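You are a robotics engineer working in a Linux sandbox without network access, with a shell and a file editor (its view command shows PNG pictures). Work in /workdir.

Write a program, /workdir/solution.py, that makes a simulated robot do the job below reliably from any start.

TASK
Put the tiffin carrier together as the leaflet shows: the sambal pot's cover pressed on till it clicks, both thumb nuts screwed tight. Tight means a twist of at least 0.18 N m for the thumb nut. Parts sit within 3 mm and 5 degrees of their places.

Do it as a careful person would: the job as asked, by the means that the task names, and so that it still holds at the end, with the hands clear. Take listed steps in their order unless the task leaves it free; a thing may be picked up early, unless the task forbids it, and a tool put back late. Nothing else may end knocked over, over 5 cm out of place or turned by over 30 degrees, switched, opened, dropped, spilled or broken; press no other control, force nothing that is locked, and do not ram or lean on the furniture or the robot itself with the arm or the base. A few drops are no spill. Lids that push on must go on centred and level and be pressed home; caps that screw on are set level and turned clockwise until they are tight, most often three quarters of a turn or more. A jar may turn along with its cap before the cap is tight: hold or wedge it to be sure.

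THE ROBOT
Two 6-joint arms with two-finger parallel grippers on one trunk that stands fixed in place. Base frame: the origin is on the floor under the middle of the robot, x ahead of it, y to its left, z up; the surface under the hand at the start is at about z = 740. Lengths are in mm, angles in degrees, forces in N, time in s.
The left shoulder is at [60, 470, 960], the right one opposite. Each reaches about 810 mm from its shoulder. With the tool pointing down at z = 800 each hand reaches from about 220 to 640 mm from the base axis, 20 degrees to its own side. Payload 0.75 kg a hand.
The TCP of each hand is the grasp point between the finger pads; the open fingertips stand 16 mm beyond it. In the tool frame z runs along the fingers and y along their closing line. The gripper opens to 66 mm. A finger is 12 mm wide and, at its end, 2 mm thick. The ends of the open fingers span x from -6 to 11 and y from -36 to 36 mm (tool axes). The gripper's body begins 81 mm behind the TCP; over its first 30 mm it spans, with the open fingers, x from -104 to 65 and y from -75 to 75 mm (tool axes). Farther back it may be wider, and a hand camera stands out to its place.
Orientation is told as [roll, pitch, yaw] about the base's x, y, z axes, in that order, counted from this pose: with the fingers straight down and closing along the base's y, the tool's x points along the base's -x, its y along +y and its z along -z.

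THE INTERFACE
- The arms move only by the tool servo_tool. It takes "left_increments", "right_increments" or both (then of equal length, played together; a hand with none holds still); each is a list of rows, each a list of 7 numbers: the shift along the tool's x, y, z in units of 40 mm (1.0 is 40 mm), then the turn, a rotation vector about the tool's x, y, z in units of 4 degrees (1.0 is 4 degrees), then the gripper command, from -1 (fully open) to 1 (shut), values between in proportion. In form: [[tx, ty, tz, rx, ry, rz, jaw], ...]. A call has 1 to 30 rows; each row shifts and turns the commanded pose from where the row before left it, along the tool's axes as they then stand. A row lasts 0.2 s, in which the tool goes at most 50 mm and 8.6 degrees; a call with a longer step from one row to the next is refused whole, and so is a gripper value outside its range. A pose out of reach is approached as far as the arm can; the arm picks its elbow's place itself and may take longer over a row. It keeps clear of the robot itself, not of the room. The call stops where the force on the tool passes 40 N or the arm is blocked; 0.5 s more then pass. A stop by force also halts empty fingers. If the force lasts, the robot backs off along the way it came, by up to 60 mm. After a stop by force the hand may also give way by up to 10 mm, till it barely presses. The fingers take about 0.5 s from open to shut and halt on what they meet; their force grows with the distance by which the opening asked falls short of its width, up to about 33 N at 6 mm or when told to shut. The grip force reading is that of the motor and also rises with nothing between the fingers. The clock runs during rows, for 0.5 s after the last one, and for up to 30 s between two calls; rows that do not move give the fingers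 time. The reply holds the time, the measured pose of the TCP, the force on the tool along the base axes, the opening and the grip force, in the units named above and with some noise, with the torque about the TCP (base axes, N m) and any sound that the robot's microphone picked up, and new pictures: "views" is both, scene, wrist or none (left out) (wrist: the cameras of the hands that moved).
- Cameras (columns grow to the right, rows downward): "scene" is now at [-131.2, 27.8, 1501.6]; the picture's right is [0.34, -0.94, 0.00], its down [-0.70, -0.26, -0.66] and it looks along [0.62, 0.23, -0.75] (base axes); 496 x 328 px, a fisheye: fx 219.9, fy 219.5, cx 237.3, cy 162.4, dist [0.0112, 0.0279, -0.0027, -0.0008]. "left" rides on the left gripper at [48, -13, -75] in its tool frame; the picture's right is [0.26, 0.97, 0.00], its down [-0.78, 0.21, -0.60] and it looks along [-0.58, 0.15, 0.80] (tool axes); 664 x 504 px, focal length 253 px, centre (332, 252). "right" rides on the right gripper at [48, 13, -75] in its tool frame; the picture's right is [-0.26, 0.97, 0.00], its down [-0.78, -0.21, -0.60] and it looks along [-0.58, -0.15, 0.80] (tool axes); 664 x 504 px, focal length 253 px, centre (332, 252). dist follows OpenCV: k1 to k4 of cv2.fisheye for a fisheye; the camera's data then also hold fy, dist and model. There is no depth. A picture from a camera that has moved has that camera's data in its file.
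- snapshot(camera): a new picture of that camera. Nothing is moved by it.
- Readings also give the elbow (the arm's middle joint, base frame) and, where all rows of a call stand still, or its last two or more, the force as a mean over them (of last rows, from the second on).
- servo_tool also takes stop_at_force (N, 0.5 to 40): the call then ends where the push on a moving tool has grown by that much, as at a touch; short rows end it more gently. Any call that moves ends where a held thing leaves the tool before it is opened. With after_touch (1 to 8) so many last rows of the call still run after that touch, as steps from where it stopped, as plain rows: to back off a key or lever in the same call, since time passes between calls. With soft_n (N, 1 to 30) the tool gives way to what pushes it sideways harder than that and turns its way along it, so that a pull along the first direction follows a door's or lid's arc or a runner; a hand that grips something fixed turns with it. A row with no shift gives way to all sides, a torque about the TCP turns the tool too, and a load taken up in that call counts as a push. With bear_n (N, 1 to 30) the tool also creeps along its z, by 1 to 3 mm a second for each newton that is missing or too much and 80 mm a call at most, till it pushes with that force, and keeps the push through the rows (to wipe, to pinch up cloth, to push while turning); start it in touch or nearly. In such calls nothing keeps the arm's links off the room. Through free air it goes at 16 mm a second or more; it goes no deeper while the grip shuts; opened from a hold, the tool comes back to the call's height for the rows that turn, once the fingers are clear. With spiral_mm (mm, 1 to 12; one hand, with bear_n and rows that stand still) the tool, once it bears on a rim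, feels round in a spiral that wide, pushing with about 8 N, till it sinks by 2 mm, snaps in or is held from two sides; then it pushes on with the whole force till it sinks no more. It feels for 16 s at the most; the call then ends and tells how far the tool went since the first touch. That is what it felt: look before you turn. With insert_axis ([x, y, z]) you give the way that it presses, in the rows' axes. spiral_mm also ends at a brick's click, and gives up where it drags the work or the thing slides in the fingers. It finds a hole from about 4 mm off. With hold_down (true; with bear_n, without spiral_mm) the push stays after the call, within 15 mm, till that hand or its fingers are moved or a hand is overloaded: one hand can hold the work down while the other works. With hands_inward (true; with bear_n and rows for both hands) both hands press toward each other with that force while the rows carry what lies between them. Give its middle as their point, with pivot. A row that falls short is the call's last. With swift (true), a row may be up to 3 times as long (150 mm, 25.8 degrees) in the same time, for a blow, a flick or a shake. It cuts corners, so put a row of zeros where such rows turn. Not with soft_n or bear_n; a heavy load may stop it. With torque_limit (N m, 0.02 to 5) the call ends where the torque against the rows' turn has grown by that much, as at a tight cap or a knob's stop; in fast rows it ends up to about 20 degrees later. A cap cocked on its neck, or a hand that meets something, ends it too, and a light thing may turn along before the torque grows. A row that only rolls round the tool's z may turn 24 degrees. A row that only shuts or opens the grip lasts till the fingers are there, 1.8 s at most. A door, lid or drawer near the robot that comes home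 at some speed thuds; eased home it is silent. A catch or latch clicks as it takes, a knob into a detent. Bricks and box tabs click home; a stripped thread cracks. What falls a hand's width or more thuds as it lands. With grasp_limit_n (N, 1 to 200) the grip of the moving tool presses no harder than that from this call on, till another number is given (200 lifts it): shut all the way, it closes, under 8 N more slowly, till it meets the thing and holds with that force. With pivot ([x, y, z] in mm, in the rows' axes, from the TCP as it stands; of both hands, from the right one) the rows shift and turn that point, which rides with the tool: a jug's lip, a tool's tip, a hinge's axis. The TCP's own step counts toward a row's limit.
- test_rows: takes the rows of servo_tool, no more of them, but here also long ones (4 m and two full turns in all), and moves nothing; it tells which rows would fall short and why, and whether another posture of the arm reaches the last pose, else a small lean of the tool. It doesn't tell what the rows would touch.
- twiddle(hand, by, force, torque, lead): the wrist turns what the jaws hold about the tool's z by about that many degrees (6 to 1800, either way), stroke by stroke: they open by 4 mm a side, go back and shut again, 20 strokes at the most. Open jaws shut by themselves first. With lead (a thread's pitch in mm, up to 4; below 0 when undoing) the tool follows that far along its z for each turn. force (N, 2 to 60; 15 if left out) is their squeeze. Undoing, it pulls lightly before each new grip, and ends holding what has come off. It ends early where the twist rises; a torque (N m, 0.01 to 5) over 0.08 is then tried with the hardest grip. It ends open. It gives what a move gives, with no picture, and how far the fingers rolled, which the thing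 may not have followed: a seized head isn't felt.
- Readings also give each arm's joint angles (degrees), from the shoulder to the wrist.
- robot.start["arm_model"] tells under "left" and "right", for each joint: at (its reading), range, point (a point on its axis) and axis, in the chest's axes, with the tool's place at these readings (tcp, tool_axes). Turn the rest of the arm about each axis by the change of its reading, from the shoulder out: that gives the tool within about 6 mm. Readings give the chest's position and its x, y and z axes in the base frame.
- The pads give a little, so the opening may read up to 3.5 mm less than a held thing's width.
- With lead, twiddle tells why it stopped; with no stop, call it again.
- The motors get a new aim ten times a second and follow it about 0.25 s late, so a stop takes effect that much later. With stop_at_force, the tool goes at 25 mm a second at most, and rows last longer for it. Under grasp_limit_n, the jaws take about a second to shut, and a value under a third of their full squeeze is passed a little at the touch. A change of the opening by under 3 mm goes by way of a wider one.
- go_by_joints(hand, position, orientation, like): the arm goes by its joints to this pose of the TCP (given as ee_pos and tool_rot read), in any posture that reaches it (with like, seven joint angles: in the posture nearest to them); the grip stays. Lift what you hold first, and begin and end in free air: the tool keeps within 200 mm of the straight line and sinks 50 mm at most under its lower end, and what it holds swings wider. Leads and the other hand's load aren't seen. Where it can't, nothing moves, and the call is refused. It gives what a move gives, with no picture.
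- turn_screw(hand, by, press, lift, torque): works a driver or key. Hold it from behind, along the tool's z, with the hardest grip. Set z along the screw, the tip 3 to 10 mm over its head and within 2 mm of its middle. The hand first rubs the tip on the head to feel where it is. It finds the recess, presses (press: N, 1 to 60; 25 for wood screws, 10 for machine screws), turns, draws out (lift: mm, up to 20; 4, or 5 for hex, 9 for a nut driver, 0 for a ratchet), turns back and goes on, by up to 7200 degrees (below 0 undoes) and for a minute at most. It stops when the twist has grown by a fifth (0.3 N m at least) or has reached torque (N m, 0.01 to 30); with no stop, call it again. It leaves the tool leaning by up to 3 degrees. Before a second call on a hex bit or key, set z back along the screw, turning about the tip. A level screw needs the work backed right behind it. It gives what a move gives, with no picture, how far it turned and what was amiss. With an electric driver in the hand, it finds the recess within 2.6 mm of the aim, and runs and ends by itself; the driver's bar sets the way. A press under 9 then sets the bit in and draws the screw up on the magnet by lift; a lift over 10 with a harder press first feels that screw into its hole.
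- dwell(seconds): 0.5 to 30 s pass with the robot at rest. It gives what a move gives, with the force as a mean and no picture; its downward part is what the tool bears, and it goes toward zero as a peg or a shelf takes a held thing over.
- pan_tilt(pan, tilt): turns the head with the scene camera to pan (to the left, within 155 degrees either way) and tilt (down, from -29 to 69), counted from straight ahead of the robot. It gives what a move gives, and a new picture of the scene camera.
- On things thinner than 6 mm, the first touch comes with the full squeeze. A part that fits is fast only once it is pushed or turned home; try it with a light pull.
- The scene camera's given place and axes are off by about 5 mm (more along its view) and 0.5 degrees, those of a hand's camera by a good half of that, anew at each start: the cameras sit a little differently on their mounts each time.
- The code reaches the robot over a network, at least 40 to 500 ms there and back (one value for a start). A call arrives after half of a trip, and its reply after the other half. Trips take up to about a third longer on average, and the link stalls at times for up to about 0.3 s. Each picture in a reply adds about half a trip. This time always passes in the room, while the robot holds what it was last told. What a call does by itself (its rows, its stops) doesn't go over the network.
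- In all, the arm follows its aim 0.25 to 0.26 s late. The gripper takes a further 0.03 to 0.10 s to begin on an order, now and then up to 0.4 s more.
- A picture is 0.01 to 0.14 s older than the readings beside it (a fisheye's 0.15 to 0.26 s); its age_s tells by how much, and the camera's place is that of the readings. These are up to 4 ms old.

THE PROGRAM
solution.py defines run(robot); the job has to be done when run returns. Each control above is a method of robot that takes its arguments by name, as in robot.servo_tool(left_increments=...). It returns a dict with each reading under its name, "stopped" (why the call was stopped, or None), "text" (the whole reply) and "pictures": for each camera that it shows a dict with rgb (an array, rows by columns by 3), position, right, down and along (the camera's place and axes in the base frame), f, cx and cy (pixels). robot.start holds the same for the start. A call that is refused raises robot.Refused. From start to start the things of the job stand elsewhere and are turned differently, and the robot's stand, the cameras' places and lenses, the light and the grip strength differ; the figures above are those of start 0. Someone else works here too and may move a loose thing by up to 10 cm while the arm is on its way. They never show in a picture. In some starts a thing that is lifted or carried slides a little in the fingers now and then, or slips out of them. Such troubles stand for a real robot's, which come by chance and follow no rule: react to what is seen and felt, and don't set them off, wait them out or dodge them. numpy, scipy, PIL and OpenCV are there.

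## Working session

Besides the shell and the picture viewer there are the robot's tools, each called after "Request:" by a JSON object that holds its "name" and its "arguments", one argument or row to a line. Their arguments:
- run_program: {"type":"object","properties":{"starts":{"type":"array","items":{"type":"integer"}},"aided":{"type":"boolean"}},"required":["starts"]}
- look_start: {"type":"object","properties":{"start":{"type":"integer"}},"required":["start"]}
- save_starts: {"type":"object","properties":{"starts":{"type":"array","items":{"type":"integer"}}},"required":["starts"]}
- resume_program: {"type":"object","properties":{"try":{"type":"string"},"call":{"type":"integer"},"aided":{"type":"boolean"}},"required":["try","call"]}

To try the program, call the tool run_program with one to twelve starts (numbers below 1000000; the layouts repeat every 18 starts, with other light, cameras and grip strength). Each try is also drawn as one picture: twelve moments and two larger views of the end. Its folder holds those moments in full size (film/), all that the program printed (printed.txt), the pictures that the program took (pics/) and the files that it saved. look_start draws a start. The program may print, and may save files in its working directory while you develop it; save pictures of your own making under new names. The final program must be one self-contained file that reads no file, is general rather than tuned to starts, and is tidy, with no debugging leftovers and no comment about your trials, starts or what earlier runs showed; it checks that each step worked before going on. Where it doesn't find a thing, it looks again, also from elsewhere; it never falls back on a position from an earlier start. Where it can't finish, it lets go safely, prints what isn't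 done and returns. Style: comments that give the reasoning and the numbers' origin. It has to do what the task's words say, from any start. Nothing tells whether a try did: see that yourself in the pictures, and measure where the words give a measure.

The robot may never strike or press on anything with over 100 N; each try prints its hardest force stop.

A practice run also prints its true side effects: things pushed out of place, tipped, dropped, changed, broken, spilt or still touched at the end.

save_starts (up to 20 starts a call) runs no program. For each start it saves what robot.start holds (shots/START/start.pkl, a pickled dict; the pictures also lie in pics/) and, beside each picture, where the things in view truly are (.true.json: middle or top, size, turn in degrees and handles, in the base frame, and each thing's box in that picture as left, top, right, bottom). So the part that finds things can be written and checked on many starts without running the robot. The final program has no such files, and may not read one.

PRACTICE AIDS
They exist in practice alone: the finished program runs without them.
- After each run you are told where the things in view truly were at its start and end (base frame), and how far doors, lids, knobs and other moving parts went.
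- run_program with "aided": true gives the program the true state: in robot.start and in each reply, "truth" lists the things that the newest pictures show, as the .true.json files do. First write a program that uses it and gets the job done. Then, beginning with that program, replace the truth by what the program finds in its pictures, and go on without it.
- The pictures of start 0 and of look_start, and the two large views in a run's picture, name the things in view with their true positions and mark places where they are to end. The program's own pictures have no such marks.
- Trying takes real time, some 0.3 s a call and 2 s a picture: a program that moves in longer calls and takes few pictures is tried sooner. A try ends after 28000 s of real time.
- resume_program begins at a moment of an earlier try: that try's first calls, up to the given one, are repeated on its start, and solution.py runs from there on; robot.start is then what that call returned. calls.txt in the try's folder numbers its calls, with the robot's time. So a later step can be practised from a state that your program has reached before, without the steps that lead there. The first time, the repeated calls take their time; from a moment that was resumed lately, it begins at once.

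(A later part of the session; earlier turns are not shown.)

```bash
cd /workdir; ls; wc -l src/* dev/*.py; cat dev/build.py; cat dev/main.py; cat dev/aid.py
```

```text
__pycache__
dev
pics
runs
shots
solution.py
src
start0
tl.py
   128 src/10_space.py
   197 src/20_arm.py
   296 src/30_things.py
   300 src/40_vision.py
   323 src/50_room.py
   272 src/60_finding.py
   323 src/70_handling.py
   324 src/80_job.py
   116 src/90_run.py
    90 dev/aid.py
    34 dev/base.py
     6 dev/build.py
    34 dev/cal.py
    57 dev/dry.py
    42 dev/fit.py
   115 dev/geo.py
    55 dev/h.py
    53 dev/kin.py
    14 dev/main.py
    34 dev/mods.py
    21 dev/mont.py
    14 dev/off.py
    26 dev/probe1.py
    13 dev/probe2.py
    27 dev/probe3.py
    43 dev/probe4.py
    20 dev/probe5.py
    32 dev/probe6.py
    17 dev/probe7.py
    29 dev/replay.py
     4 dev/show.py
    26 dev/zoom.py
  3085 total
import glob,sys
def source(upto='99'): return ''.join(open(f).read() for f in sorted(glob.glob('/workdir/src/*.py')) if f.split('/')[-1][:2]<=upto)
if __name__=='__main__':
    s=source()
    for f in sys.argv[1:]: s+='\n'+open(f).read()
    open('/workdir/solution.py','w').write(s)
import traceback
_run=run; _Room=Room; _attempt=attempt
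def print(*a,**k):
    import builtins
    if k or not os.path.exists('log.txt'): builtins.print(*a,**k)
    else: log('PRINT',*a); builtins.print(*[str(x)[:110] for x in a])
def truth(room,thing):
    T=[t for t in room.robot.truth.values() if t['name']==thing.name or t['name'].endswith(' '+thing.name)]; c=apply(thing.pose,(0,0,thing.kind.height/2))
    if not T: return '| est %s yaw %.1f tilt %.1f'%(c.round(1),heading(thing.pose),tilt(thing.pose))
    t=min(T,key=lambda t:np.linalg.norm(c-t['centre']))
    return 'true %s yaw %s tilt %s | est %s yaw %.1f tilt %.1f'%(t['centre'],t['yaw'],t['tilt'],c.round(1),heading(thing.pose),tilt(thing.pose))
def attempt(room,task,needs,action):
    r=_attempt(room,task,needs,action); log('CALL',room.robot.n,'cpu %.0f'%time.process_time(),__import__('resource').getrusage(0).ru_maxrss//1024,'MB'); return r
def run(robot): _run(Spy(robot))
# ---- development only: truth-based start ----
import pickle,time,os
np.set_printoptions(precision=2, suppress=True, linewidth=170)
LOG=open('log.txt','w'); TEXT=open('text.txt','w')
def log(*a): print(*a,file=LOG,flush=True)
KINDS={'tiffin frame':FRAME,'green tiffin tier':SLOTTED_TIER,'yellow tiffin tier':PLAIN_TIER,'pink tiffin tier':SEATED_TIER,'tier divider':DIVIDER,'sambal pot':POT,'sambal pot cover':COVER,'tiffin lid':LID,'tiffin handle':HANDLE,'thumb nut':NUT,'black tier tray':TRAY,'black lid tray':TRAY,'tiffin leaflet':LEAFLET}
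def truepose(t):
    n=t['name']; y=t['yaw']+(90 if n in('tier divider','black tier tray','black lid tray','tiffin leaflet') else 0)
    T=shift(*t['centre'][:2],t['centre'][2]-t['size'][2]/2 if t['tilt'] else t['foot_top_z'][0])@about(2,y)
    return T@shift(-96.5) if n=='tiffin leaflet' else T
class Spy:
    def __init__(s,robot): s.robot=robot; s.start=robot.start; s.truth={}; s.note(robot.start); s.n=0
    def note(s,r):
        for t in r.get('truth') or []:
            if t['name']=='thumb nut':
                for k in [k for k,o in s.truth.items() if k[0]=='thumb nut' and np.linalg.norm(np.subtract(o['centre'],t['centre']))<22]: del s.truth[k]
            s.truth[(t['name'],tuple(t['centre']) if t['name']=='thumb nut' else 0)]=t
        s.last=r
    def __getattr__(s,name):
        f=getattr(s.robot,name)
        if name=='Refused': return f
        def g(**k):
            r=f(**k); s.note(r); s.n+=1; print(s.n,name,r['text'].replace('\n',' | '),file=TEXT,flush=True)
            odd=[l for l in r['text'].split('\n') if l and not l.startswith(('left_','right_','chest','head','t:','left joints','right joints'))]
            if odd and name!='snapshot': log('TEXT',s.n,odd)
            return r

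        return g
SURVEY_DEV=[(330,300,1010,0,0,0),(430,300,1010,0,5,0),(420,430,1000,-90,-5,0),(440,280,1000,-90,12,0),(400,150,1010,-50,12,0),(330,110,1010,0,0,-15),(480,130,1020,0,15,-15)]
def truth_start(robot):
    room=Room(Spy(robot))
    for a in room.arms: a.anchor()
    for a in room.arms: room.park(a)
    for a in room.arms:
        for x,y,z,yaw,tl,roll in SURVEY_DEV:
            q=a.reach(shift(x,y*a.sign,z)@about(2,yaw*a.sign)@about(1,-tl)@about(0,roll*a.sign)@DOWN)
            a.follow([q]); room.photograph(a)
        room.park(a)
    for t in room.robot.truth.values():
        th=Thing(t['name'],KINDS[t['name']]); th.stay=Stay(truepose(t),spread(.5,(1.5,1.5,.5) if t['tilt'] else (.3,.3,.5))); room.things.append(th)
    P=room.pictures; room.pictures=[]
    for p in P:
        room.pictures.append(p)
        for th in room.things:
            if th.kind in (SLOTTED_TIER,PLAIN_TIER,SEATED_TIER,LID) and np.linalg.norm(th.pose[:3,3]-p.camera[:3,3])<480 and p.edges_of(th.kind,th.pose,[])[1]>.6: room.sight(p,th)
        p.shelve()
    for k in range(4): room.adjust()
    S=[s for p in room.pictures for s in p.sightings]
    log(len(S),'match %.2f misfit %.1f'%(np.median([s.match for s in S]),np.median([s.misfit for s in S])),*[np.r_[a.offset,to_twist(inverse(a.told_mount)@a.mount)[:3]] for a in room.arms])
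    return room
def named(room,key): return [t for t in room.things if t.name.endswith(key)]
import sys,types
def _mod():
    m=types.ModuleType(__name__); m.__dict__.update(globals()); sys.modules[__name__]=m
def _kinds(): return {k:v for k,v in globals().items() if isinstance(v,Kind)}
def resume(run,name,robot):
    room=load(f'/workdir/runs/{run}/{name}.pkl',robot); n=[l for l in open(f'/workdir/runs/{run}/log.txt') if l.startswith('SAVED '+name)][-1]; room.robot.n=int(n.split()[3]); return room
def save(room,name):
    _mod(); K={id(v):k for k,v in _kinds().items()}; big={id(p.rgb) for p in room.pictures}
    class P(pickle.Pickler):
        def persistent_id(s,o):
            if isinstance(o,Spy): return 'robot'
            if isinstance(o,Adjustment) or id(o) in big or (isinstance(o,dict) and 'rgb' in o and 'position' in o): return 'none'
            return K.get(id(o))
    P(open(name+'.pkl','wb')).dump((room,room.robot.truth)); log('SAVED',name,'call',room.robot.n)
def load(path,robot):
    K=_kinds(); spy=Spy(robot)
    class U(pickle.Unpickler):
        def persistent_load(s,k): return spy if k=='robot' else K.get(k)
        def find_class(s,m,n): return globals()[n] if m==__name__ or m=='<run_path>' else super().find_class(m,n)
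    room,tr=U(open(path,'rb')).load(); spy.truth=tr; return room
KEPT=[]
def keep(room,picture,doubts,found):
    im=(255*(picture.rgb/255.)**.7).astype(np.uint8); im=cv2.resize(im,None,fx=1.5,fy=1.5,interpolation=cv2.INTER_CUBIC)
    for th in doubts:
        if not th.stay: continue
        e,_=picture.edges_of(th.kind,th.stay.pose,room.known(th))
        for x in (picture.project(apply(inverse(picture.camera)@th.stay.pose,e[:,:3]))+.5)*1.5-.5: cv2.circle(im,tuple(int(v) for v in np.round(x*16)),12,(0,255,255) if th in found else (255,0,255),-1,cv2.LINE_AA,4)
    cv2.imwrite('look%03d.jpg'%room.pictures.index(picture),im[::-1,::-1,::-1],[1,88])
REC=open('sights.pkl','wb')
def record(room,p,thing,doubt):
    pickle.dump(dict(n=room.pictures.index(p),side=p.arm.side,reading=p.reading,slip=p.slip,widths=[a.width for a in room.arms],screen=p.screens[0][1],cal=[(a.offset,a.mount) for a in room.arms],name=thing.name,held=bool(thing.holder),T=thing.stay.pose,doubt=doubt,others=[(o.name,o.pose) for o in room.known(thing)]),REC); REC.flush()
def truth(room,thing):
    T=[t for t in room.robot.truth.values() if t['name']==thing.name]; c=apply(thing.pose,(0,0,thing.kind.height/2)); t=min(T,key=lambda t:np.linalg.norm(c-t['centre']))
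    return 'true %s yaw %s tilt %s | est %s yaw %.1f tilt %.1f'%(t['centre'],t['yaw'],t['tilt'],c.round(1),heading(thing.pose),tilt(thing.pose))
_play=Arm.play; STIFF=open('stiff.txt','w')
def _p(self,*a,**k):
    _play(self,*a,**k); r=self.reply; T=self.tcp_at(self.reading); F=np.array(r[self.side+'_wrist_force']); M=np.array(r[self.side+'_ft_torque'])+np.cross(T[:3,3]/1000,F)
    J=np.degrees(jacobian(self.shoulder,self.reading)); print(self.sign,*np.round(np.r_[self.reading,self.command-self.reading,J[:3].T@F/1000+J[3:].T@M],3),file=STIFF,flush=True)
Arm.play=_p
```

```bash
cd /workdir; cat src/10_space.py src/20_arm.py
```

```text
import contextlib
import functools
import itertools
import re

import cv2
import numpy as np
from scipy.linalg import block_diag, cho_factor, cho_solve
from scipy.spatial import cKDTree
from scipy.spatial.distance import cdist
from scipy.spatial.transform import Rotation

# ----------------------------------------------------------------------------
# Poses: 4 x 4 matrices, mm.  A twist is a shift (mm) and a rotation vector (rad).
# ----------------------------------------------------------------------------


class Trouble(Exception):
    """A step did not work out; the text says what was seen or felt."""


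def pose(turn=np.eye(3), place=(0, 0, 0)):
    T = np.eye(4)
    T[:3, :3], T[:3, 3] = turn, place
    return T


def shift(x=0, y=0, z=0):
    return pose(place=(x, y, z))


def about(axis, degrees):
    """A turn about axis 0, 1 or 2 (x, y or z)."""
    c, s = np.cos(np.radians(degrees)), np.sin(np.radians(degrees))
    i, j = (axis + 1) % 3, (axis + 2) % 3
    T = np.eye(4)
    T[i, i], T[i, j], T[j, i], T[j, j] = c, -s, s, c
    return T


def inverse(T):
    return pose(T[:3, :3].T, -T[:3, :3].T @ T[:3, 3])


def apply(T, points):
    return np.asarray(points, float) @ T[:3, :3].T + T[:3, 3]


def from_twist(twist):
    return pose(cv2.Rodrigues(np.array(twist[3:], float))[0], twist[:3])


def to_twist(T):
    return np.r_[T[:3, 3], Rotation.from_matrix(T[:3, :3]).as_rotvec()]


def adjoint(T):
    """Carries a small twist from T's own axes to those that T is given in."""
    R, (x, y, z) = T[:3, :3], T[:3, 3]
    A = np.zeros((6, 6))
    A[:3, :3] = A[3:, 3:] = R
    A[:3, 3:] = np.array([[0, -z, y], [z, 0, -x], [-y, x, 0]]) @ R
    return A


def spread(mm, degrees):
    """The standard deviations of a twist; each part is one number or three."""
    return np.r_[np.ones(3) * mm, np.ones(3) * np.radians(degrees)]


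def heading(T):
    return np.degrees(np.arctan2(T[1, 0] - T[0, 1], T[0, 0] + T[1, 1]))


def tilt(T):
    """The angle between T's z and the vertical, up or down."""
    return np.degrees(np.arccos(min(abs(T[2, 2]), 1)))


def level(T):
    return shift(*T[:3, 3]) @ about(2, heading(T))


def unit(v):
    return v / (np.linalg.norm(v, axis=-1, keepdims=True) + 1e-12)


# ----------------------------------------------------------------------------
# The arms' kinematics.  Link lengths and ranges are those of robot.start's
# arm model; joints turn about z, y, y, x, y, x of the link before them.
# ----------------------------------------------------------------------------

AXES = (2, 1, 1, 0, 1, 0)
UPPER_ARM, FOREARM, HAND = np.array([59.55, 0, 300]), 300.0, 199.74
LINKS = [shift(), shift(*UPPER_ARM), shift(FOREARM), shift(), shift(), shift(HAND) @ about(1, 90)]
# The wrist stays bent one way, off its singular straight posture.  The elbow stays 14 degrees
# short of straight, so that corrections have room, and open enough to keep the hand off the shoulder.
JOINT_RANGE = np.array([[-130, 130], [-70, 68], [-65, 62], [-110, 110], [12, 120], [-170, 170]])
DOWN = about(1, 180)  # the tool at roll, pitch, yaw = 0


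def joint_frames(shoulder, q):
    """The frame of each joint, and last that of the TCP."""
    frames, T = [], shift(*shoulder)
    for axis, angle, link in zip(AXES, q, LINKS):
        frames.append(T @ about(axis, angle))
        T = frames[-1] @ link
    return frames + [T]


def joints_for(shoulder, T):
    """The joint angles that give the TCP this pose, elbow up, or that come nearest to it."""
    x, y, z = T[:3, 3] - HAND * T[:3, 2] - shoulder
    upper, crook = np.linalg.norm(UPPER_ARM), np.arctan2(UPPER_ARM[0], UPPER_ARM[2])
    far = min(max(np.linalg.norm([x, y, z]), 50), upper + FOREARM - 1)
    rise = np.arctan2(z, np.hypot(x, y)) + np.arccos((upper ** 2 + far ** 2 - FOREARM ** 2) / (2 * upper * far))
    elbow = np.arccos((upper ** 2 + FOREARM ** 2 - far ** 2) / (2 * upper * FOREARM))
    q = np.degrees([np.arctan2(y, x), np.pi / 2 - rise - crook, np.pi / 2 + crook - elbow])
    M = (about(2, q[0]) @ about(1, q[1] + q[2])).T[:3, :3] @ T[:3, :3] @ about(1, -90)[:3, :3]
    wrist = np.arctan2(M[1, 0], -M[2, 0]), np.arccos(np.clip(M[0, 0], -1, 1)), np.arctan2(M[0, 1], M[0, 2])
    return np.r_[q, np.degrees(wrist)]


def jacobian(shoulder, q):
    """The twist, in base axes about the base's origin, for a degree of each joint."""
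    frames = np.array(joint_frames(shoulder, q)[:6])
    axes = frames[range(6), :3, AXES]
    return np.radians(np.c_[np.cross(frames[:, :3, 3], axes), axes].T)


# ----------------------------------------------------------------------------
# Moving an arm
# ----------------------------------------------------------------------------

OPEN = 66.0
# A moving joint trails its command by this many degrees (its friction over its
# stiffness), and gravity pulls the shoulder and elbow down by the second set.
# Both were measured by driving each joint to and fro.
DEAD_BAND = np.array([0.23, 0.7, 0.38, 0.12, 0.1, 0.36])
SAG = np.array([0, -0.9, -0.55, 0, 0, 0])
STIFFNESS = np.radians([43, 265, 227, 10.4, 37, 10.4])   # N m for a degree, from the force readings against the lag


class Arm:
    """One arm.  All poses and joint angles are true ones: readings plus `offset`."""

    def __init__(self, robot, side):
        self.robot, self.side = robot, side
        self.sign = 1 if side == "left" else -1
        self.shoulder = np.array([60.0, 470.0 * self.sign, 960.0])
        self.offset = np.zeros(6)      # true minus read joint angles, found by Adjustment
        self.sag = SAG.copy()          # command minus reading in the middle of the dead band
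        self.opening = OPEN            # as commanded
        self.held = self.grasp = self.grip = None   # the thing in the hand, how it is held, its pose in tool axes
        self.other, self.heard = None, []
        self.take_reading(robot.start)
        self.command = self.reading.copy()
        picture = robot.start["pictures"][side]
        self.focal, self.size = picture["f"], np.array(np.shape(picture["rgb"])[1::-1])
        self.middle = np.array([picture["cx"], picture["cy"]]) - 0.5  # as a pixel's index
        self.told_mount = inverse(self.tcp_at(self.reading)) @ camera_pose(picture)
        self.mount = self.told_mount.copy()

    def take_reading(self, reply):
        turn = Rotation.from_euler("xyz", reply[self.side + "_tool_rot"], degrees=True).as_matrix()
        self.reading = joints_for(self.shoulder, pose(turn, reply[self.side + "_ee_pos"]) @ DOWN)
        self.width = reply[self.side + "_grip_width"]
        self.reply = reply

    @property
    def q(self):
        return self.reading + self.offset

    @property
    def tcp(self):
        return self.tcp_at(self.q)

    def tcp_at(self, q):
        return joint_frames(self.shoulder, q)[-1]

    def reach(self, T, spare=0):
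        """The joint angles for this pose if they lie `spare` degrees within range."""
        q = joints_for(self.shoulder, T)
        if np.all(np.abs(q - self.offset - JOINT_RANGE.mean(1)) < np.ptp(JOINT_RANGE, axis=1) / 2 - spare):
            return q
        return None

    def anchor(self):
        """Rows are steps from the robot's own aim.  Only this call tells where that aim is."""
        self.command = self.reading + self.sag
        T = self.tcp_at(self.command)
        angles = Rotation.from_matrix((T @ DOWN)[:3, :3]).as_euler("xyz", degrees=True)
        self.take_reading(self.robot.go_by_joints(hand=self.side, position=T[:3, 3].tolist(), orientation=angles.tolist(),
                                                  like=list(self.reply[self.side + "_joint angles"])))

    def send(self, rows, **options):
        """Plays rows, each a twist and the fingers' opening."""
        rows = [[*map(float, twist / spread(40, 4)), 1 - 2 * opening / OPEN] for twist, opening in rows]
        for first in range(0, len(rows), 30):
            reply = self.robot.servo_tool(**{self.side + "_increments": rows[first:first + 30]}, **options)
            self.take_reading(reply)
            self.other.take_reading(reply)
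            self.heard += re.findall("heard: (.*)", reply["text"])
            if reply["stopped"] or "out of reach" in reply["text"]:
                if self.held and "left the tool" in reply["text"]:
                    self.let_go()
                self.anchor()
                raise Trouble(f"the {self.side} arm was stopped: {reply['stopped'] or 'it fell short'}")

    def play(self, commands, rest=0):
        """Sends joint commands as rows of a length that is allowed, and `rest` rows that stand still."""
        steps = []
        for a, b in zip([self.command, *commands], commands):
            twist = to_twist(inverse(self.tcp_at(a)) @ self.tcp_at(b))
            count = int(max(np.linalg.norm(twist[:3]) / 45, np.degrees(np.linalg.norm(twist[3:])) / 8)) + 1
            poses = [self.tcp_at(c) for c in np.linspace(a, b, count + 1)]
            steps += [to_twist(inverse(u) @ v) for u, v in zip(poses, poses[1:])]
        self.send([(step, self.opening) for step in steps + [np.zeros(6)] * rest])
        if len(commands):
            self.command = commands[-1]

    def wind(self, *moves):
        """Each move sets the fingers' opening and then sends the last joint to an angle; a
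        greater one is clockwise.  The arm follows a row late, so the fingers wait for a row
        that stands still."""
        rows = []
        for self.opening, angle in moves:
            degrees = angle - self.command[5]
            count = int(abs(degrees) / 23) + 1
            rows += [(spread(0, (0, 0, turn)), self.opening) for turn in [0, *[degrees / count] * count, 0]]
            self.command = np.r_[self.command[:5], angle]
        self.send(rows)

    @property
    def twist(self):
        """The N m with which the last joint turns clockwise, its own friction included."""
        return -self.tcp_at(self.reading)[:3, 2] @ self.reply[self.side + "_ft_torque"]

    def follow(self, way, pace=30, touching=False):
        """Goes through these joint angles, at most `pace` mm and a fifth as many degrees a row.

        A joint that is to turn is led by its dead band, so that it starts at once and
        ends on the spot; one that is to stay is put in the band's middle, where the
        noise of its aim does not stir it.  In free air the lag that is left shows the sag."""
        commands = []
        for a, b in zip([self.q, *way], way):
            sense = np.sign(b - a) * (np.abs(b - a) > 0.02)
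            probes = [self.tcp_at(a + (b - a) * t) for t in np.linspace(0, 1, 7)]
            size = np.max([np.linalg.norm(to_twist(inverse(u) @ v).reshape(2, 3), axis=1)
                           for u, v in zip(probes, probes[1:])], axis=0) * 6
            count = int(max(size[0], 5 * np.degrees(size[1])) / pace) + 1
            commands += [a + (b - a) * (k + 1) / count - self.offset + self.sag + DEAD_BAND * sense for k in range(count)]
        self.play(commands, rest=1)
        if not touching:
            lag = self.command - self.reading - self.sag - DEAD_BAND * sense
            self.sag = self.sag + 0.5 * np.abs(sense) * np.clip(lag, -1, 1)

    def go(self, way):
        """Goes through these joint angles and stops at each, so that no corner is cut."""
        for q in way:
            if np.abs(q - self.q).max() > 0.3:
                self.follow([q])

    def miss(self, goal, point=(0, 0, 0)):
        """How far a point of the tool is from its place at the goal, and the turn left."""
        now = self.tcp
        return np.r_[apply(goal, point) - apply(now, point), to_twist(goal @ inverse(now))[3:]]

    def line(self, start, goal, step=15):
        """Joint angles along the straight way between two poses."""
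        twist = to_twist(inverse(start) @ goal)
        count = int(np.linalg.norm(twist[:3]) / step) + 1
        return np.array([joints_for(self.shoulder, start @ from_twist(twist * (k + 1) / count)) for k in range(count)])

    def steer(self, goal, point=(0, 0, 0), pace=15, touching=False):
        """One straight move to the goal.

        The three big joints stick and cannot be turned by a hair.  Where that would
        be needed they stay, and the wrist, which follows better, brings `point`
        (tool axes) to its place sideways and sets the heading."""
        way = self.line(self.tcp, goal)
        turn = way[-1] - self.q
        change = np.where((np.abs(turn) < [0.1, 0.2, 0.25, 0, 0, 0]), -turn, 0)
        J = (adjoint(shift(*-apply(goal, point))) @ jacobian(self.shoulder, way[-1]))[[0, 1, 5]] * [[1], [1], [100]]
        change[3:] = -np.linalg.solve(J[:, 3:].T @ J[:, 3:] + 0.02 * np.eye(3), J[:, 3:].T @ J @ change)
        self.follow(list(way + change * (np.arange(len(way))[:, None] + 1) / len(way)), pace, touching)

    def settle(self, goal, point=(0, 0, 0), within=0.5, height=2.0, touching=False):
        """Steers till the point is `within` so many mm sideways and `height` in height.
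        A move scatters by about 0.8 mm sideways and 2.5 mm in height, so this takes a few.
        A hand that has landed on something is 8 mm short or more; a smaller lag is sag."""
        for turn in range(10):
            miss = self.miss(goal, point)
            if max(np.hypot(*miss[:2]), 60 * abs(miss[5]), 25 * np.hypot(*miss[3:5])) < within and abs(miss[2]) < height:
                return
            self.steer(goal, point, touching=touching and (turn > 4 or np.linalg.norm(miss[:3]) > 6.5))

    def drop_of(self, mm, point):
        """The turn of the shoulder alone that lowers a point of the tool by so many mm."""
        reach = np.hypot(*(apply(self.tcp, point) - self.shoulder)[:2])
        return np.array([0, np.degrees(mm / reach), 0, 0, 0, 0])

    def push(self, newtons, point):
        """Presses straight down with a point of the tool that is in touch.  Each joint is
        sent ahead by what it yields under that load, so nothing is pushed sideways."""
        levers = np.degrees(adjoint(shift(*-apply(self.tcp, point))) @ jacobian(self.shoulder, self.q))[2] / 1000
        lead = -newtons * levers / STIFFNESS
        lead += np.clip(lead, -DEAD_BAND, DEAD_BAND)
        self.play(list(np.linspace(self.command, self.reading + self.sag + lead, 5)[1:]), rest=2)

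    def let_go(self):
        """Notes that the held thing is no longer in the hand, and returns it."""
        thing = self.held
        thing.stay = Stay(thing.pose, spread(1.5, 1.5))
        self.held = thing.holder = None
        return thing

    def set_opening(self, opening):
        self.opening = float(np.clip(opening, 0, OPEN))
        self.play([], rest=3)


def camera_pose(picture):
    u, _, v = np.linalg.svd(np.transpose([picture["right"], picture["down"], picture["along"]]))
    return pose(u @ v, picture["position"])
```

```bash
cd /workdir; cat src/30_things.py
```

```text
# ----------------------------------------------------------------------------
# The things.  Each has its own axes: the origin in the middle of its foot, z up,
# x along its lugs or its length.  The sizes were measured in pictures taken
# from several sides with calibrated cameras.
#
# An outline is a list of edges; an edge is rows of: a point, the direction along
# the edge, the direction outward, and its shade (+1: lighter outside, -1: darker
# outside, 0: either).  Outlines depend on `eye`, the camera's place in those axes.
# ----------------------------------------------------------------------------

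TABLE, TRAY_FLOOR = 740.0, 744.0
ROD_X, ROD_TOP = 69.0, 168.8


def circle(radius, z, count, shade=0, x=0, arc=(0, 360)):
    angle = np.radians(arc[0] + (arc[1] - arc[0]) * (np.arange(count) + 0.5) / count)
    c, s, zero = np.cos(angle), np.sin(angle), np.zeros(count)
    return np.array([x + radius * c, radius * s, zero + z, -s, c, zero, c, s, zero, zero + shade]).T


def facing(edge, eye):
    return np.sum((eye - edge[:, :3]) * edge[:, 6:9], axis=1) > 0


def near_half(edge, eye):
    return edge[facing(edge, eye)]


def band(radius, z_near, z_far, count, eye, shade=0):
    """The outline of a short upright band: at one height in front, at another behind."""
    edge = circle(radius, z_far, count, shade)
    edge[facing(edge, eye), 2] = z_near
    return edge


def stroke(a, b, count, outward=(0, 0, 1), shade=0):
    a, b = np.array(a, float), np.array(b, float)
    points = a + (b - a) * (np.arange(count)[:, None] + 0.5) / count
    return np.c_[points, np.tile([*unit(b - a), *outward, shade], (count, 1))]


def flanks(a, b, radius, count, eye, shade=0):
    """The two lines that bound a cylinder from a to b, as seen from the eye."""
    a, b = np.array(a, float), np.array(b, float)
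    along = unit(b - a)
    toward = eye - a - along * ((eye - a) @ along)
    lean = min(radius / np.linalg.norm(toward), 0.99)
    across = np.sqrt(1 - lean ** 2) * np.cross(along, unit(toward))
    return np.vstack([stroke(a + radius * out, b + radius * out, count, out, shade)
                      for out in (lean * unit(toward) + across, lean * unit(toward) - across)])


def both_ends(edges):
    """These edges and their twins, half a turn about z."""
    return [np.vstack([edge, edge * [-1, -1, 1, -1, -1, 1, -1, -1, 1, 1]]) for edge in edges]


def both_sides(edge):
    return np.vstack([edge, edge * [1, -1, 1, 1, -1, 1, 1, -1, 1, 1]])


def lug_eyes(z):
    return both_ends([circle(9.55, z, 16, 0, ROD_X, (-125, 125)), circle(3.97, z, 12, 0, ROD_X),
                      both_sides(stroke((56, 6.9, z), (61, 6.9, z), 2))])


def tier_outline(eye):
    """The dark blue band round the rim, the foot and flanks of the wall, the two eyes."""
    return [band(52.3, 51, 48.7, 60, eye, -1), band(55, 48.8, 51, 60, eye), near_half(circle(54.5, 5.8, 40), eye),
            flanks((0, 0, 10), (0, 0, 42), 54.5, 6, eye), *lug_eyes(47.4)]


def lid_outline(eye):
    return [circle(55.1, 9.1, 70, -1), near_half(circle(10.05, 9.4, 20, 1), eye),
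            flanks((0, 0, 10), (0, 0, 23), 10.05, 4, eye, 1), *lug_eyes(10.5)]


def frame_outline(eye):
    lug = [both_sides(stroke((56, 10.6, 3.4), (79, 10.6, 3.4), 6, (0, 1, 0))),
           stroke((79.9, -9, 3.4), (79.9, 9, 3.4), 6, (1, 0, 0))]
    # The rods mirror what is round them; their threaded ends show better.
    rods = [edge for x in (ROD_X, -ROD_X) for edge in (
        flanks((x, 0, 8), (x, 0, 152), 2.87, 20, eye), flanks((x, 0, 155), (x, 0, 167), 2.95, 8, eye),
        circle(2, 168.8, 10, 0, x), near_half(circle(2.95, 154.5, 8, 0, x), eye))]
    return [circle(51.85, 9.3, 50), circle(55, 9.3, 50), *both_ends(lug), *rods]


def handle_outline(eye):
    end = [circle(9.55, 5, 20, 0, ROD_X, (-125, 125)), circle(3.47, 5, 12, 1, ROD_X),
           both_sides(stroke((38, 7.9, 2.1), (60, 7.9, 2.1), 5, (0, 1, 0))),
           stroke((33.2, -7, 49.5), (33.2, 7, 49.5), 4, (1, 0, 0)), stroke((30.3, -7, 49.5), (30.3, 7, 49.5), 4, (-1, 0, 0)),
           both_sides(stroke((33.2, 7.7, 8), (33.2, 7.7, 46), 5, (0, 1, 0)))]
    return [flanks((-26, 0, 42), (26, 0, 42), 8.8, 14, eye), *both_ends(end)]


def pot_outline(eye):
    """The rim is a light line; from afar, blur makes it some 2.5 pixels wide."""
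    half = np.clip(np.linalg.norm(eye) / 200, 0.93, 2)
    return [circle(21.17 - half, 30, 36, 1), circle(21.17 + half, 30, 36, -1), near_half(circle(21.9, 1.3, 24), eye),
            flanks((0, 0, 4), (0, 0, 26), 21.9, 4, eye)]


def cover_outline(eye):
    return [circle(25.1, 10.6, 48), near_half(circle(25, 0, 48), eye), flanks((0, 0, 1), (0, 0, 10), 25, 2, eye)]


def nut_outline(eye):
    return [circle(12.6, 15.8, 32), circle(3.07, 15.8, 12, 1), near_half(circle(12.55, 3.8, 24), eye),
            flanks((0, 0, 5), (0, 0, 14), 12.55, 4, eye)]


def divider_outline(eye):
    """The plate's outline; its thickness shows on the side that is turned away."""
    front = 1.55 * np.sign(eye[1])
    ends = [stroke((x, y, 4), (x, y, 33), 8, (x / 50.15, 0, 0)) for x in (50.15, -50.15)
            for y in [-front if eye[0] / x > 1 else front]]
    return [stroke((-47, -front, 37), (47, -front, 37), 20, (0, -front, 0)),
            stroke((-47, front, 37), (47, front, 37), 20, (0, front, 0)),
            stroke((-47, front, 0.4), (47, front, 0.4), 16, (0, 0, -1)), *ends]


def tray_outline(eye):
    """The near edges show at the foot, the far ones at the rim, which is 11 or 14 mm high."""
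    edges = np.vstack(both_ends([stroke((150, -135, 12.5), (150, 135, 12.5), 20, (1, 0, 0), 1),
                                 stroke((-125, 160, 12.5), (125, 160, 12.5), 20, (0, 1, 0), 1)]))
    edges[facing(edges, eye), 2] = 0
    return [edges]


def leaflet_outline(eye):
    """The printed face, which leans back from its lower edge, the y axis."""
    return [stroke((0, -205, 0), (0, 205, 0), 40, (-1, 0, 0), -1),
            both_sides(stroke((2, 210, 5), (60, 210, 165), 14, (0, 1, 0), -1))]


def twice(*boxes):
    return [*boxes, *[(-x1, -x0, -y1, -y0, z0, z1) for x0, x1, y0, y1, z0, z1 in boxes]]


class Kind:
    """A shape.  Its body is rings (x, inner and outer radius, z from, z to), upright
    on the x axis, and boxes (x, y and z, each from and to).  `plain` is the share
    of its outline that shows as edges at best."""

    def __init__(self, outline, rings=(), boxes=(), is_round=False, plain=1.0):
        self.outline, self.is_round, self.plain = outline, is_round, plain
        self.rings, self.boxes = np.reshape(rings, (-1, 5)), np.reshape(boxes, (-1, 6))
        # Points on the body for keeping the hands off it, closer together than a finger is wide.
        points = []
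        for x, inner, outer, low, high in self.rings:
            for z in np.linspace(high, low, int((high - low) / 9) + 2):
                points.append(circle(outer, z, int(outer) + 3, x=x)[:, :3])
            points += [circle(r, high, int(r) + 1, x=x)[:, :3] for r in np.arange(inner, outer - 2, 12)]
        for box in self.boxes:
            points.append(list(itertools.product(*[np.linspace(a, b, int((b - a) / 8) + 2) for a, b in box.reshape(3, 2)])))
        self.points = np.vstack(points)
        self.radius, self.height = np.hypot(*self.points[:, :2].T).max(), self.points[:, 2].max()

    def edges(self, eye):
        return np.vstack(self.outline(eye))

    def hides(self, points, eye, grow):
        """Which points the body, grown by so many mm, hides from the eye."""
        ray = eye - points + 1e-9
        low, high = self.boxes[:, None, ::2] - grow, self.boxes[:, None, 1::2] + grow
        a, b = (low - points) / ray, (high - points) / ray
        hidden = (np.minimum(a, b).max(2).clip(0) < np.maximum(a, b).min(2).clip(None, 1)).any(0)
        x, inner, outer, low, high = self.rings.T[:, :, None]
        a, b = (low - grow - points[:, 2]) / ray[:, 2], (high + grow - points[:, 2]) / ray[:, 2]
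        enter, leave = np.minimum(a, b).clip(0), np.maximum(a, b).clip(None, 1)
        # Between those heights the ray's distance from the axis must pass through the ring's width.
        dx, dy = points[:, 0] - x, points[:, 1]
        closest = np.clip(-(dx * ray[:, 0] + dy * ray[:, 1]) / (ray[:, 0] ** 2 + ray[:, 1] ** 2), enter, leave)
        first, least, last = (np.hypot(dx + t * ray[:, 0], dy + t * ray[:, 1]) for t in (enter, closest, leave))
        return hidden | ((enter < leave) & (least < outer + grow) & (np.maximum(first, last) > inner - grow)).any(0)


def lugs(low, high):
    return [(x, 4, 9.5, low, high) for x in (ROD_X, -ROD_X)], twice((55, 61, -6.9, 6.9, low, high))


def tier(rings=(), boxes=()):
    eyes, necks = lugs(43.5, 47.4)
    return Kind(tier_outline, [(0, 52.3, 54.5, 4, 51), (0, 0, 51.5, 0, 4), *eyes, *rings], [*necks, *boxes])


FRAME = Kind(frame_outline, [(0, 51.85, 55, 0, 9.3), (0, 0, 52, 0, 3.6), (ROD_X, 0, 2.9, 3, 168), (-ROD_X, 0, 2.9, 3, 168)],
             twice((55, 79.9, -10.6, 10.6, 0, 3.4)))
SLOTTED_TIER = tier(boxes=twice((-5.3, 5.3, 43, 52, 4, 35)))
PLAIN_TIER = tier()
SEATED_TIER = tier(rings=[(0, 22.56, 26.2, 4, 12.1)])
LID = Kind(lid_outline, [(0, 0, 55, 0, 9.1), (0, 0, 10, 9, 25), *lugs(7, 10.5)[0]], lugs(7, 10.5)[1])
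HANDLE = Kind(handle_outline, [(x, 3.5, 9.3, 0, 5) for x in (ROD_X, -ROD_X)],
              [(-30, 30, -6.2, 6.2, 35.8, 48.2), *twice((30.3, 33.2, -7.7, 7.7, 0, 49.5), (33, 60, -7.9, 7.9, 0, 2.1))])
# The pot mirrors what is round it, so one side of its rim often does not show.
POT = Kind(pot_outline, [(0, 20.2, 22, 1.3, 30), (0, 0, 20, 0, 2)], is_round=True, plain=0.8)
COVER = Kind(cover_outline, [(0, 0, 25, 0, 10.6)], is_round=True)
NUT = Kind(nut_outline, [(0, 3, 12.55, 3.8, 15.8), (0, 3, 6, 0, 4)], is_round=True)
DIVIDER = Kind(divider_outline, boxes=[(-50.15, 50.15, -1.55, 1.55, 0.4, 37)])
RACK = Kind(None, boxes=[(-30, 30, -9, 9, 0, 11)])   # the divider stands in it at first
# A tray is its rim, and the two low pegs that it may have at the back.
TRAY = Kind(tray_outline, boxes=[*twice((145, 150, -160, 160, 0, 14), (-150, 150, 155, 160, 0, 14)),
                                 (104, 110, 6, 12, 4, 9), (104, 110, -132, -126, 4, 9)])
LEAFLET = Kind(leaflet_outline, boxes=[(z * 0.364, z * 0.364 + 1, -210, 210, z, z + 1) for z in range(1, 266, 12)])


class Thing:
    def __init__(self, name, kind):
        self.name, self.kind = name, kind
        self.stay = None       # where it is now; None while it is not found
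        self.hints = []        # poses at which to look for it first, should it be lost
        self.holder = None     # the arm that holds it
        self.seat = None       # its pose in the frame's axes, once it is fitted
        self.is_snug = False   # for a nut: it has met the handle

    @property
    def pose(self):
        return self.holder.tcp @ self.holder.grip if self.holder else self.stay.pose


class Stay:
    """A spell in which a thing stands still: its pose, and what is known of it without
    pictures.  That is `guess`, in the axes of the stay `base` if it rides on another thing,
    and `doubt`, given as standard deviations or as a covariance in its own axes."""

    def __init__(self, guess, doubt, base=None):
        self.base = base
        self.expect(guess, doubt)
        self.pose = self.expected.copy()

    def expect(self, guess, doubt):
        self.guess, self.doubt = guess.copy(), doubt if doubt.ndim == 2 else np.diag(doubt ** 2)

    @property
    def expected(self):
        return self.base.pose @ self.guess if self.base else self.guess


# ----------------------------------------------------------------------------
# The hand's body, in tool axes: blocks that taper from one rectangle (z, x from,
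# x to, y from, y to) to another.  The task gives its span; the finer shape is
# from pictures of one hand taken by the other.
# ----------------------------------------------------------------------------

FINGER = [(16, -2, 10, 0, 2.5), (-35, -20, 24, 0, 24), (-48, -26, 33, 0, 27), (-76, -24, 30, 0, 27)]


class Body:
    """Convex blocks, each as its corners and its six outward planes."""

    def __init__(self, blocks):
        self.corners = np.array([[(x, y, z) for z, x0, x1, y0, y1 in block for x in (x0, x1) for y in (y0, y1)]
                                 for block in blocks], float)
        a, b, c = (self.corners[:, k] for k in ([0, 4, 0, 2, 0, 1], [1, 5, 1, 3, 2, 3], [2, 6, 4, 6, 4, 5]))
        normals = unit(np.cross(b - a, c - a))
        self.normals = normals * np.sign(np.sum(normals * (a - self.corners.mean(1, keepdims=True)), 2, keepdims=True))
        self.offsets = np.sum(self.normals * a, 2, keepdims=True)

    def points(self):
        """A grid of points through each block, 20 mm apart at most."""
        grids = []
        for corners in self.corners:
            x, y, z = (np.c_[np.linspace(1, 0, n), np.linspace(0, 1, n)] for n in (np.ptp(corners, axis=0) / 20).astype(int) + 2)
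            grids.append(np.einsum("ai,bj,ck,ijkd->abcd", z, x, y, corners.reshape(2, 2, 2, 3)).reshape(-1, 3))
        return np.vstack(grids)

    def distance(self, points):
        """From each block to each point; a little too small off the corners."""
        return (self.normals @ points.T - self.offsets).max(1)

    def hides(self, points, eye, grow):
        here = self.normals @ points.T - self.offsets - grow
        rate = self.normals @ (eye - points).T + 1e-9
        enter = np.where(rate < 0, -here / rate, 0).max(1).clip(0)
        leave = np.where(rate > 0, -here / rate, 1).min(1).clip(None, 1)
        return (enter < leave).any(0)


def block(x0, x1, y0, y1, z0, z1):
    return (z0, x0, x1, y0, y1), (z1, x0, x1, y0, y1)


def fingers(opening):
    return [[(z, x0, x1, side * (y0 + opening / 2), side * (y1 + opening / 2)) for z, x0, x1, y0, y1 in pair]
            for side in (1, -1) for pair in zip(FINGER, FINGER[1:])]


def hand_body(sign, opening):
    return Body(fingers(opening) + [
        block(-20, 26, -75, 75, -75, -103),                          # the fingers' rail
        block(-105, 34, -24, 24, -85, -140),                         # the motor and its bracket
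        block(28, 64, -13 * sign - 12, -13 * sign + 12, -70, -95),   # the camera
        block(-42, 42, -42, 42, -130, -240)])                        # the wrist
```

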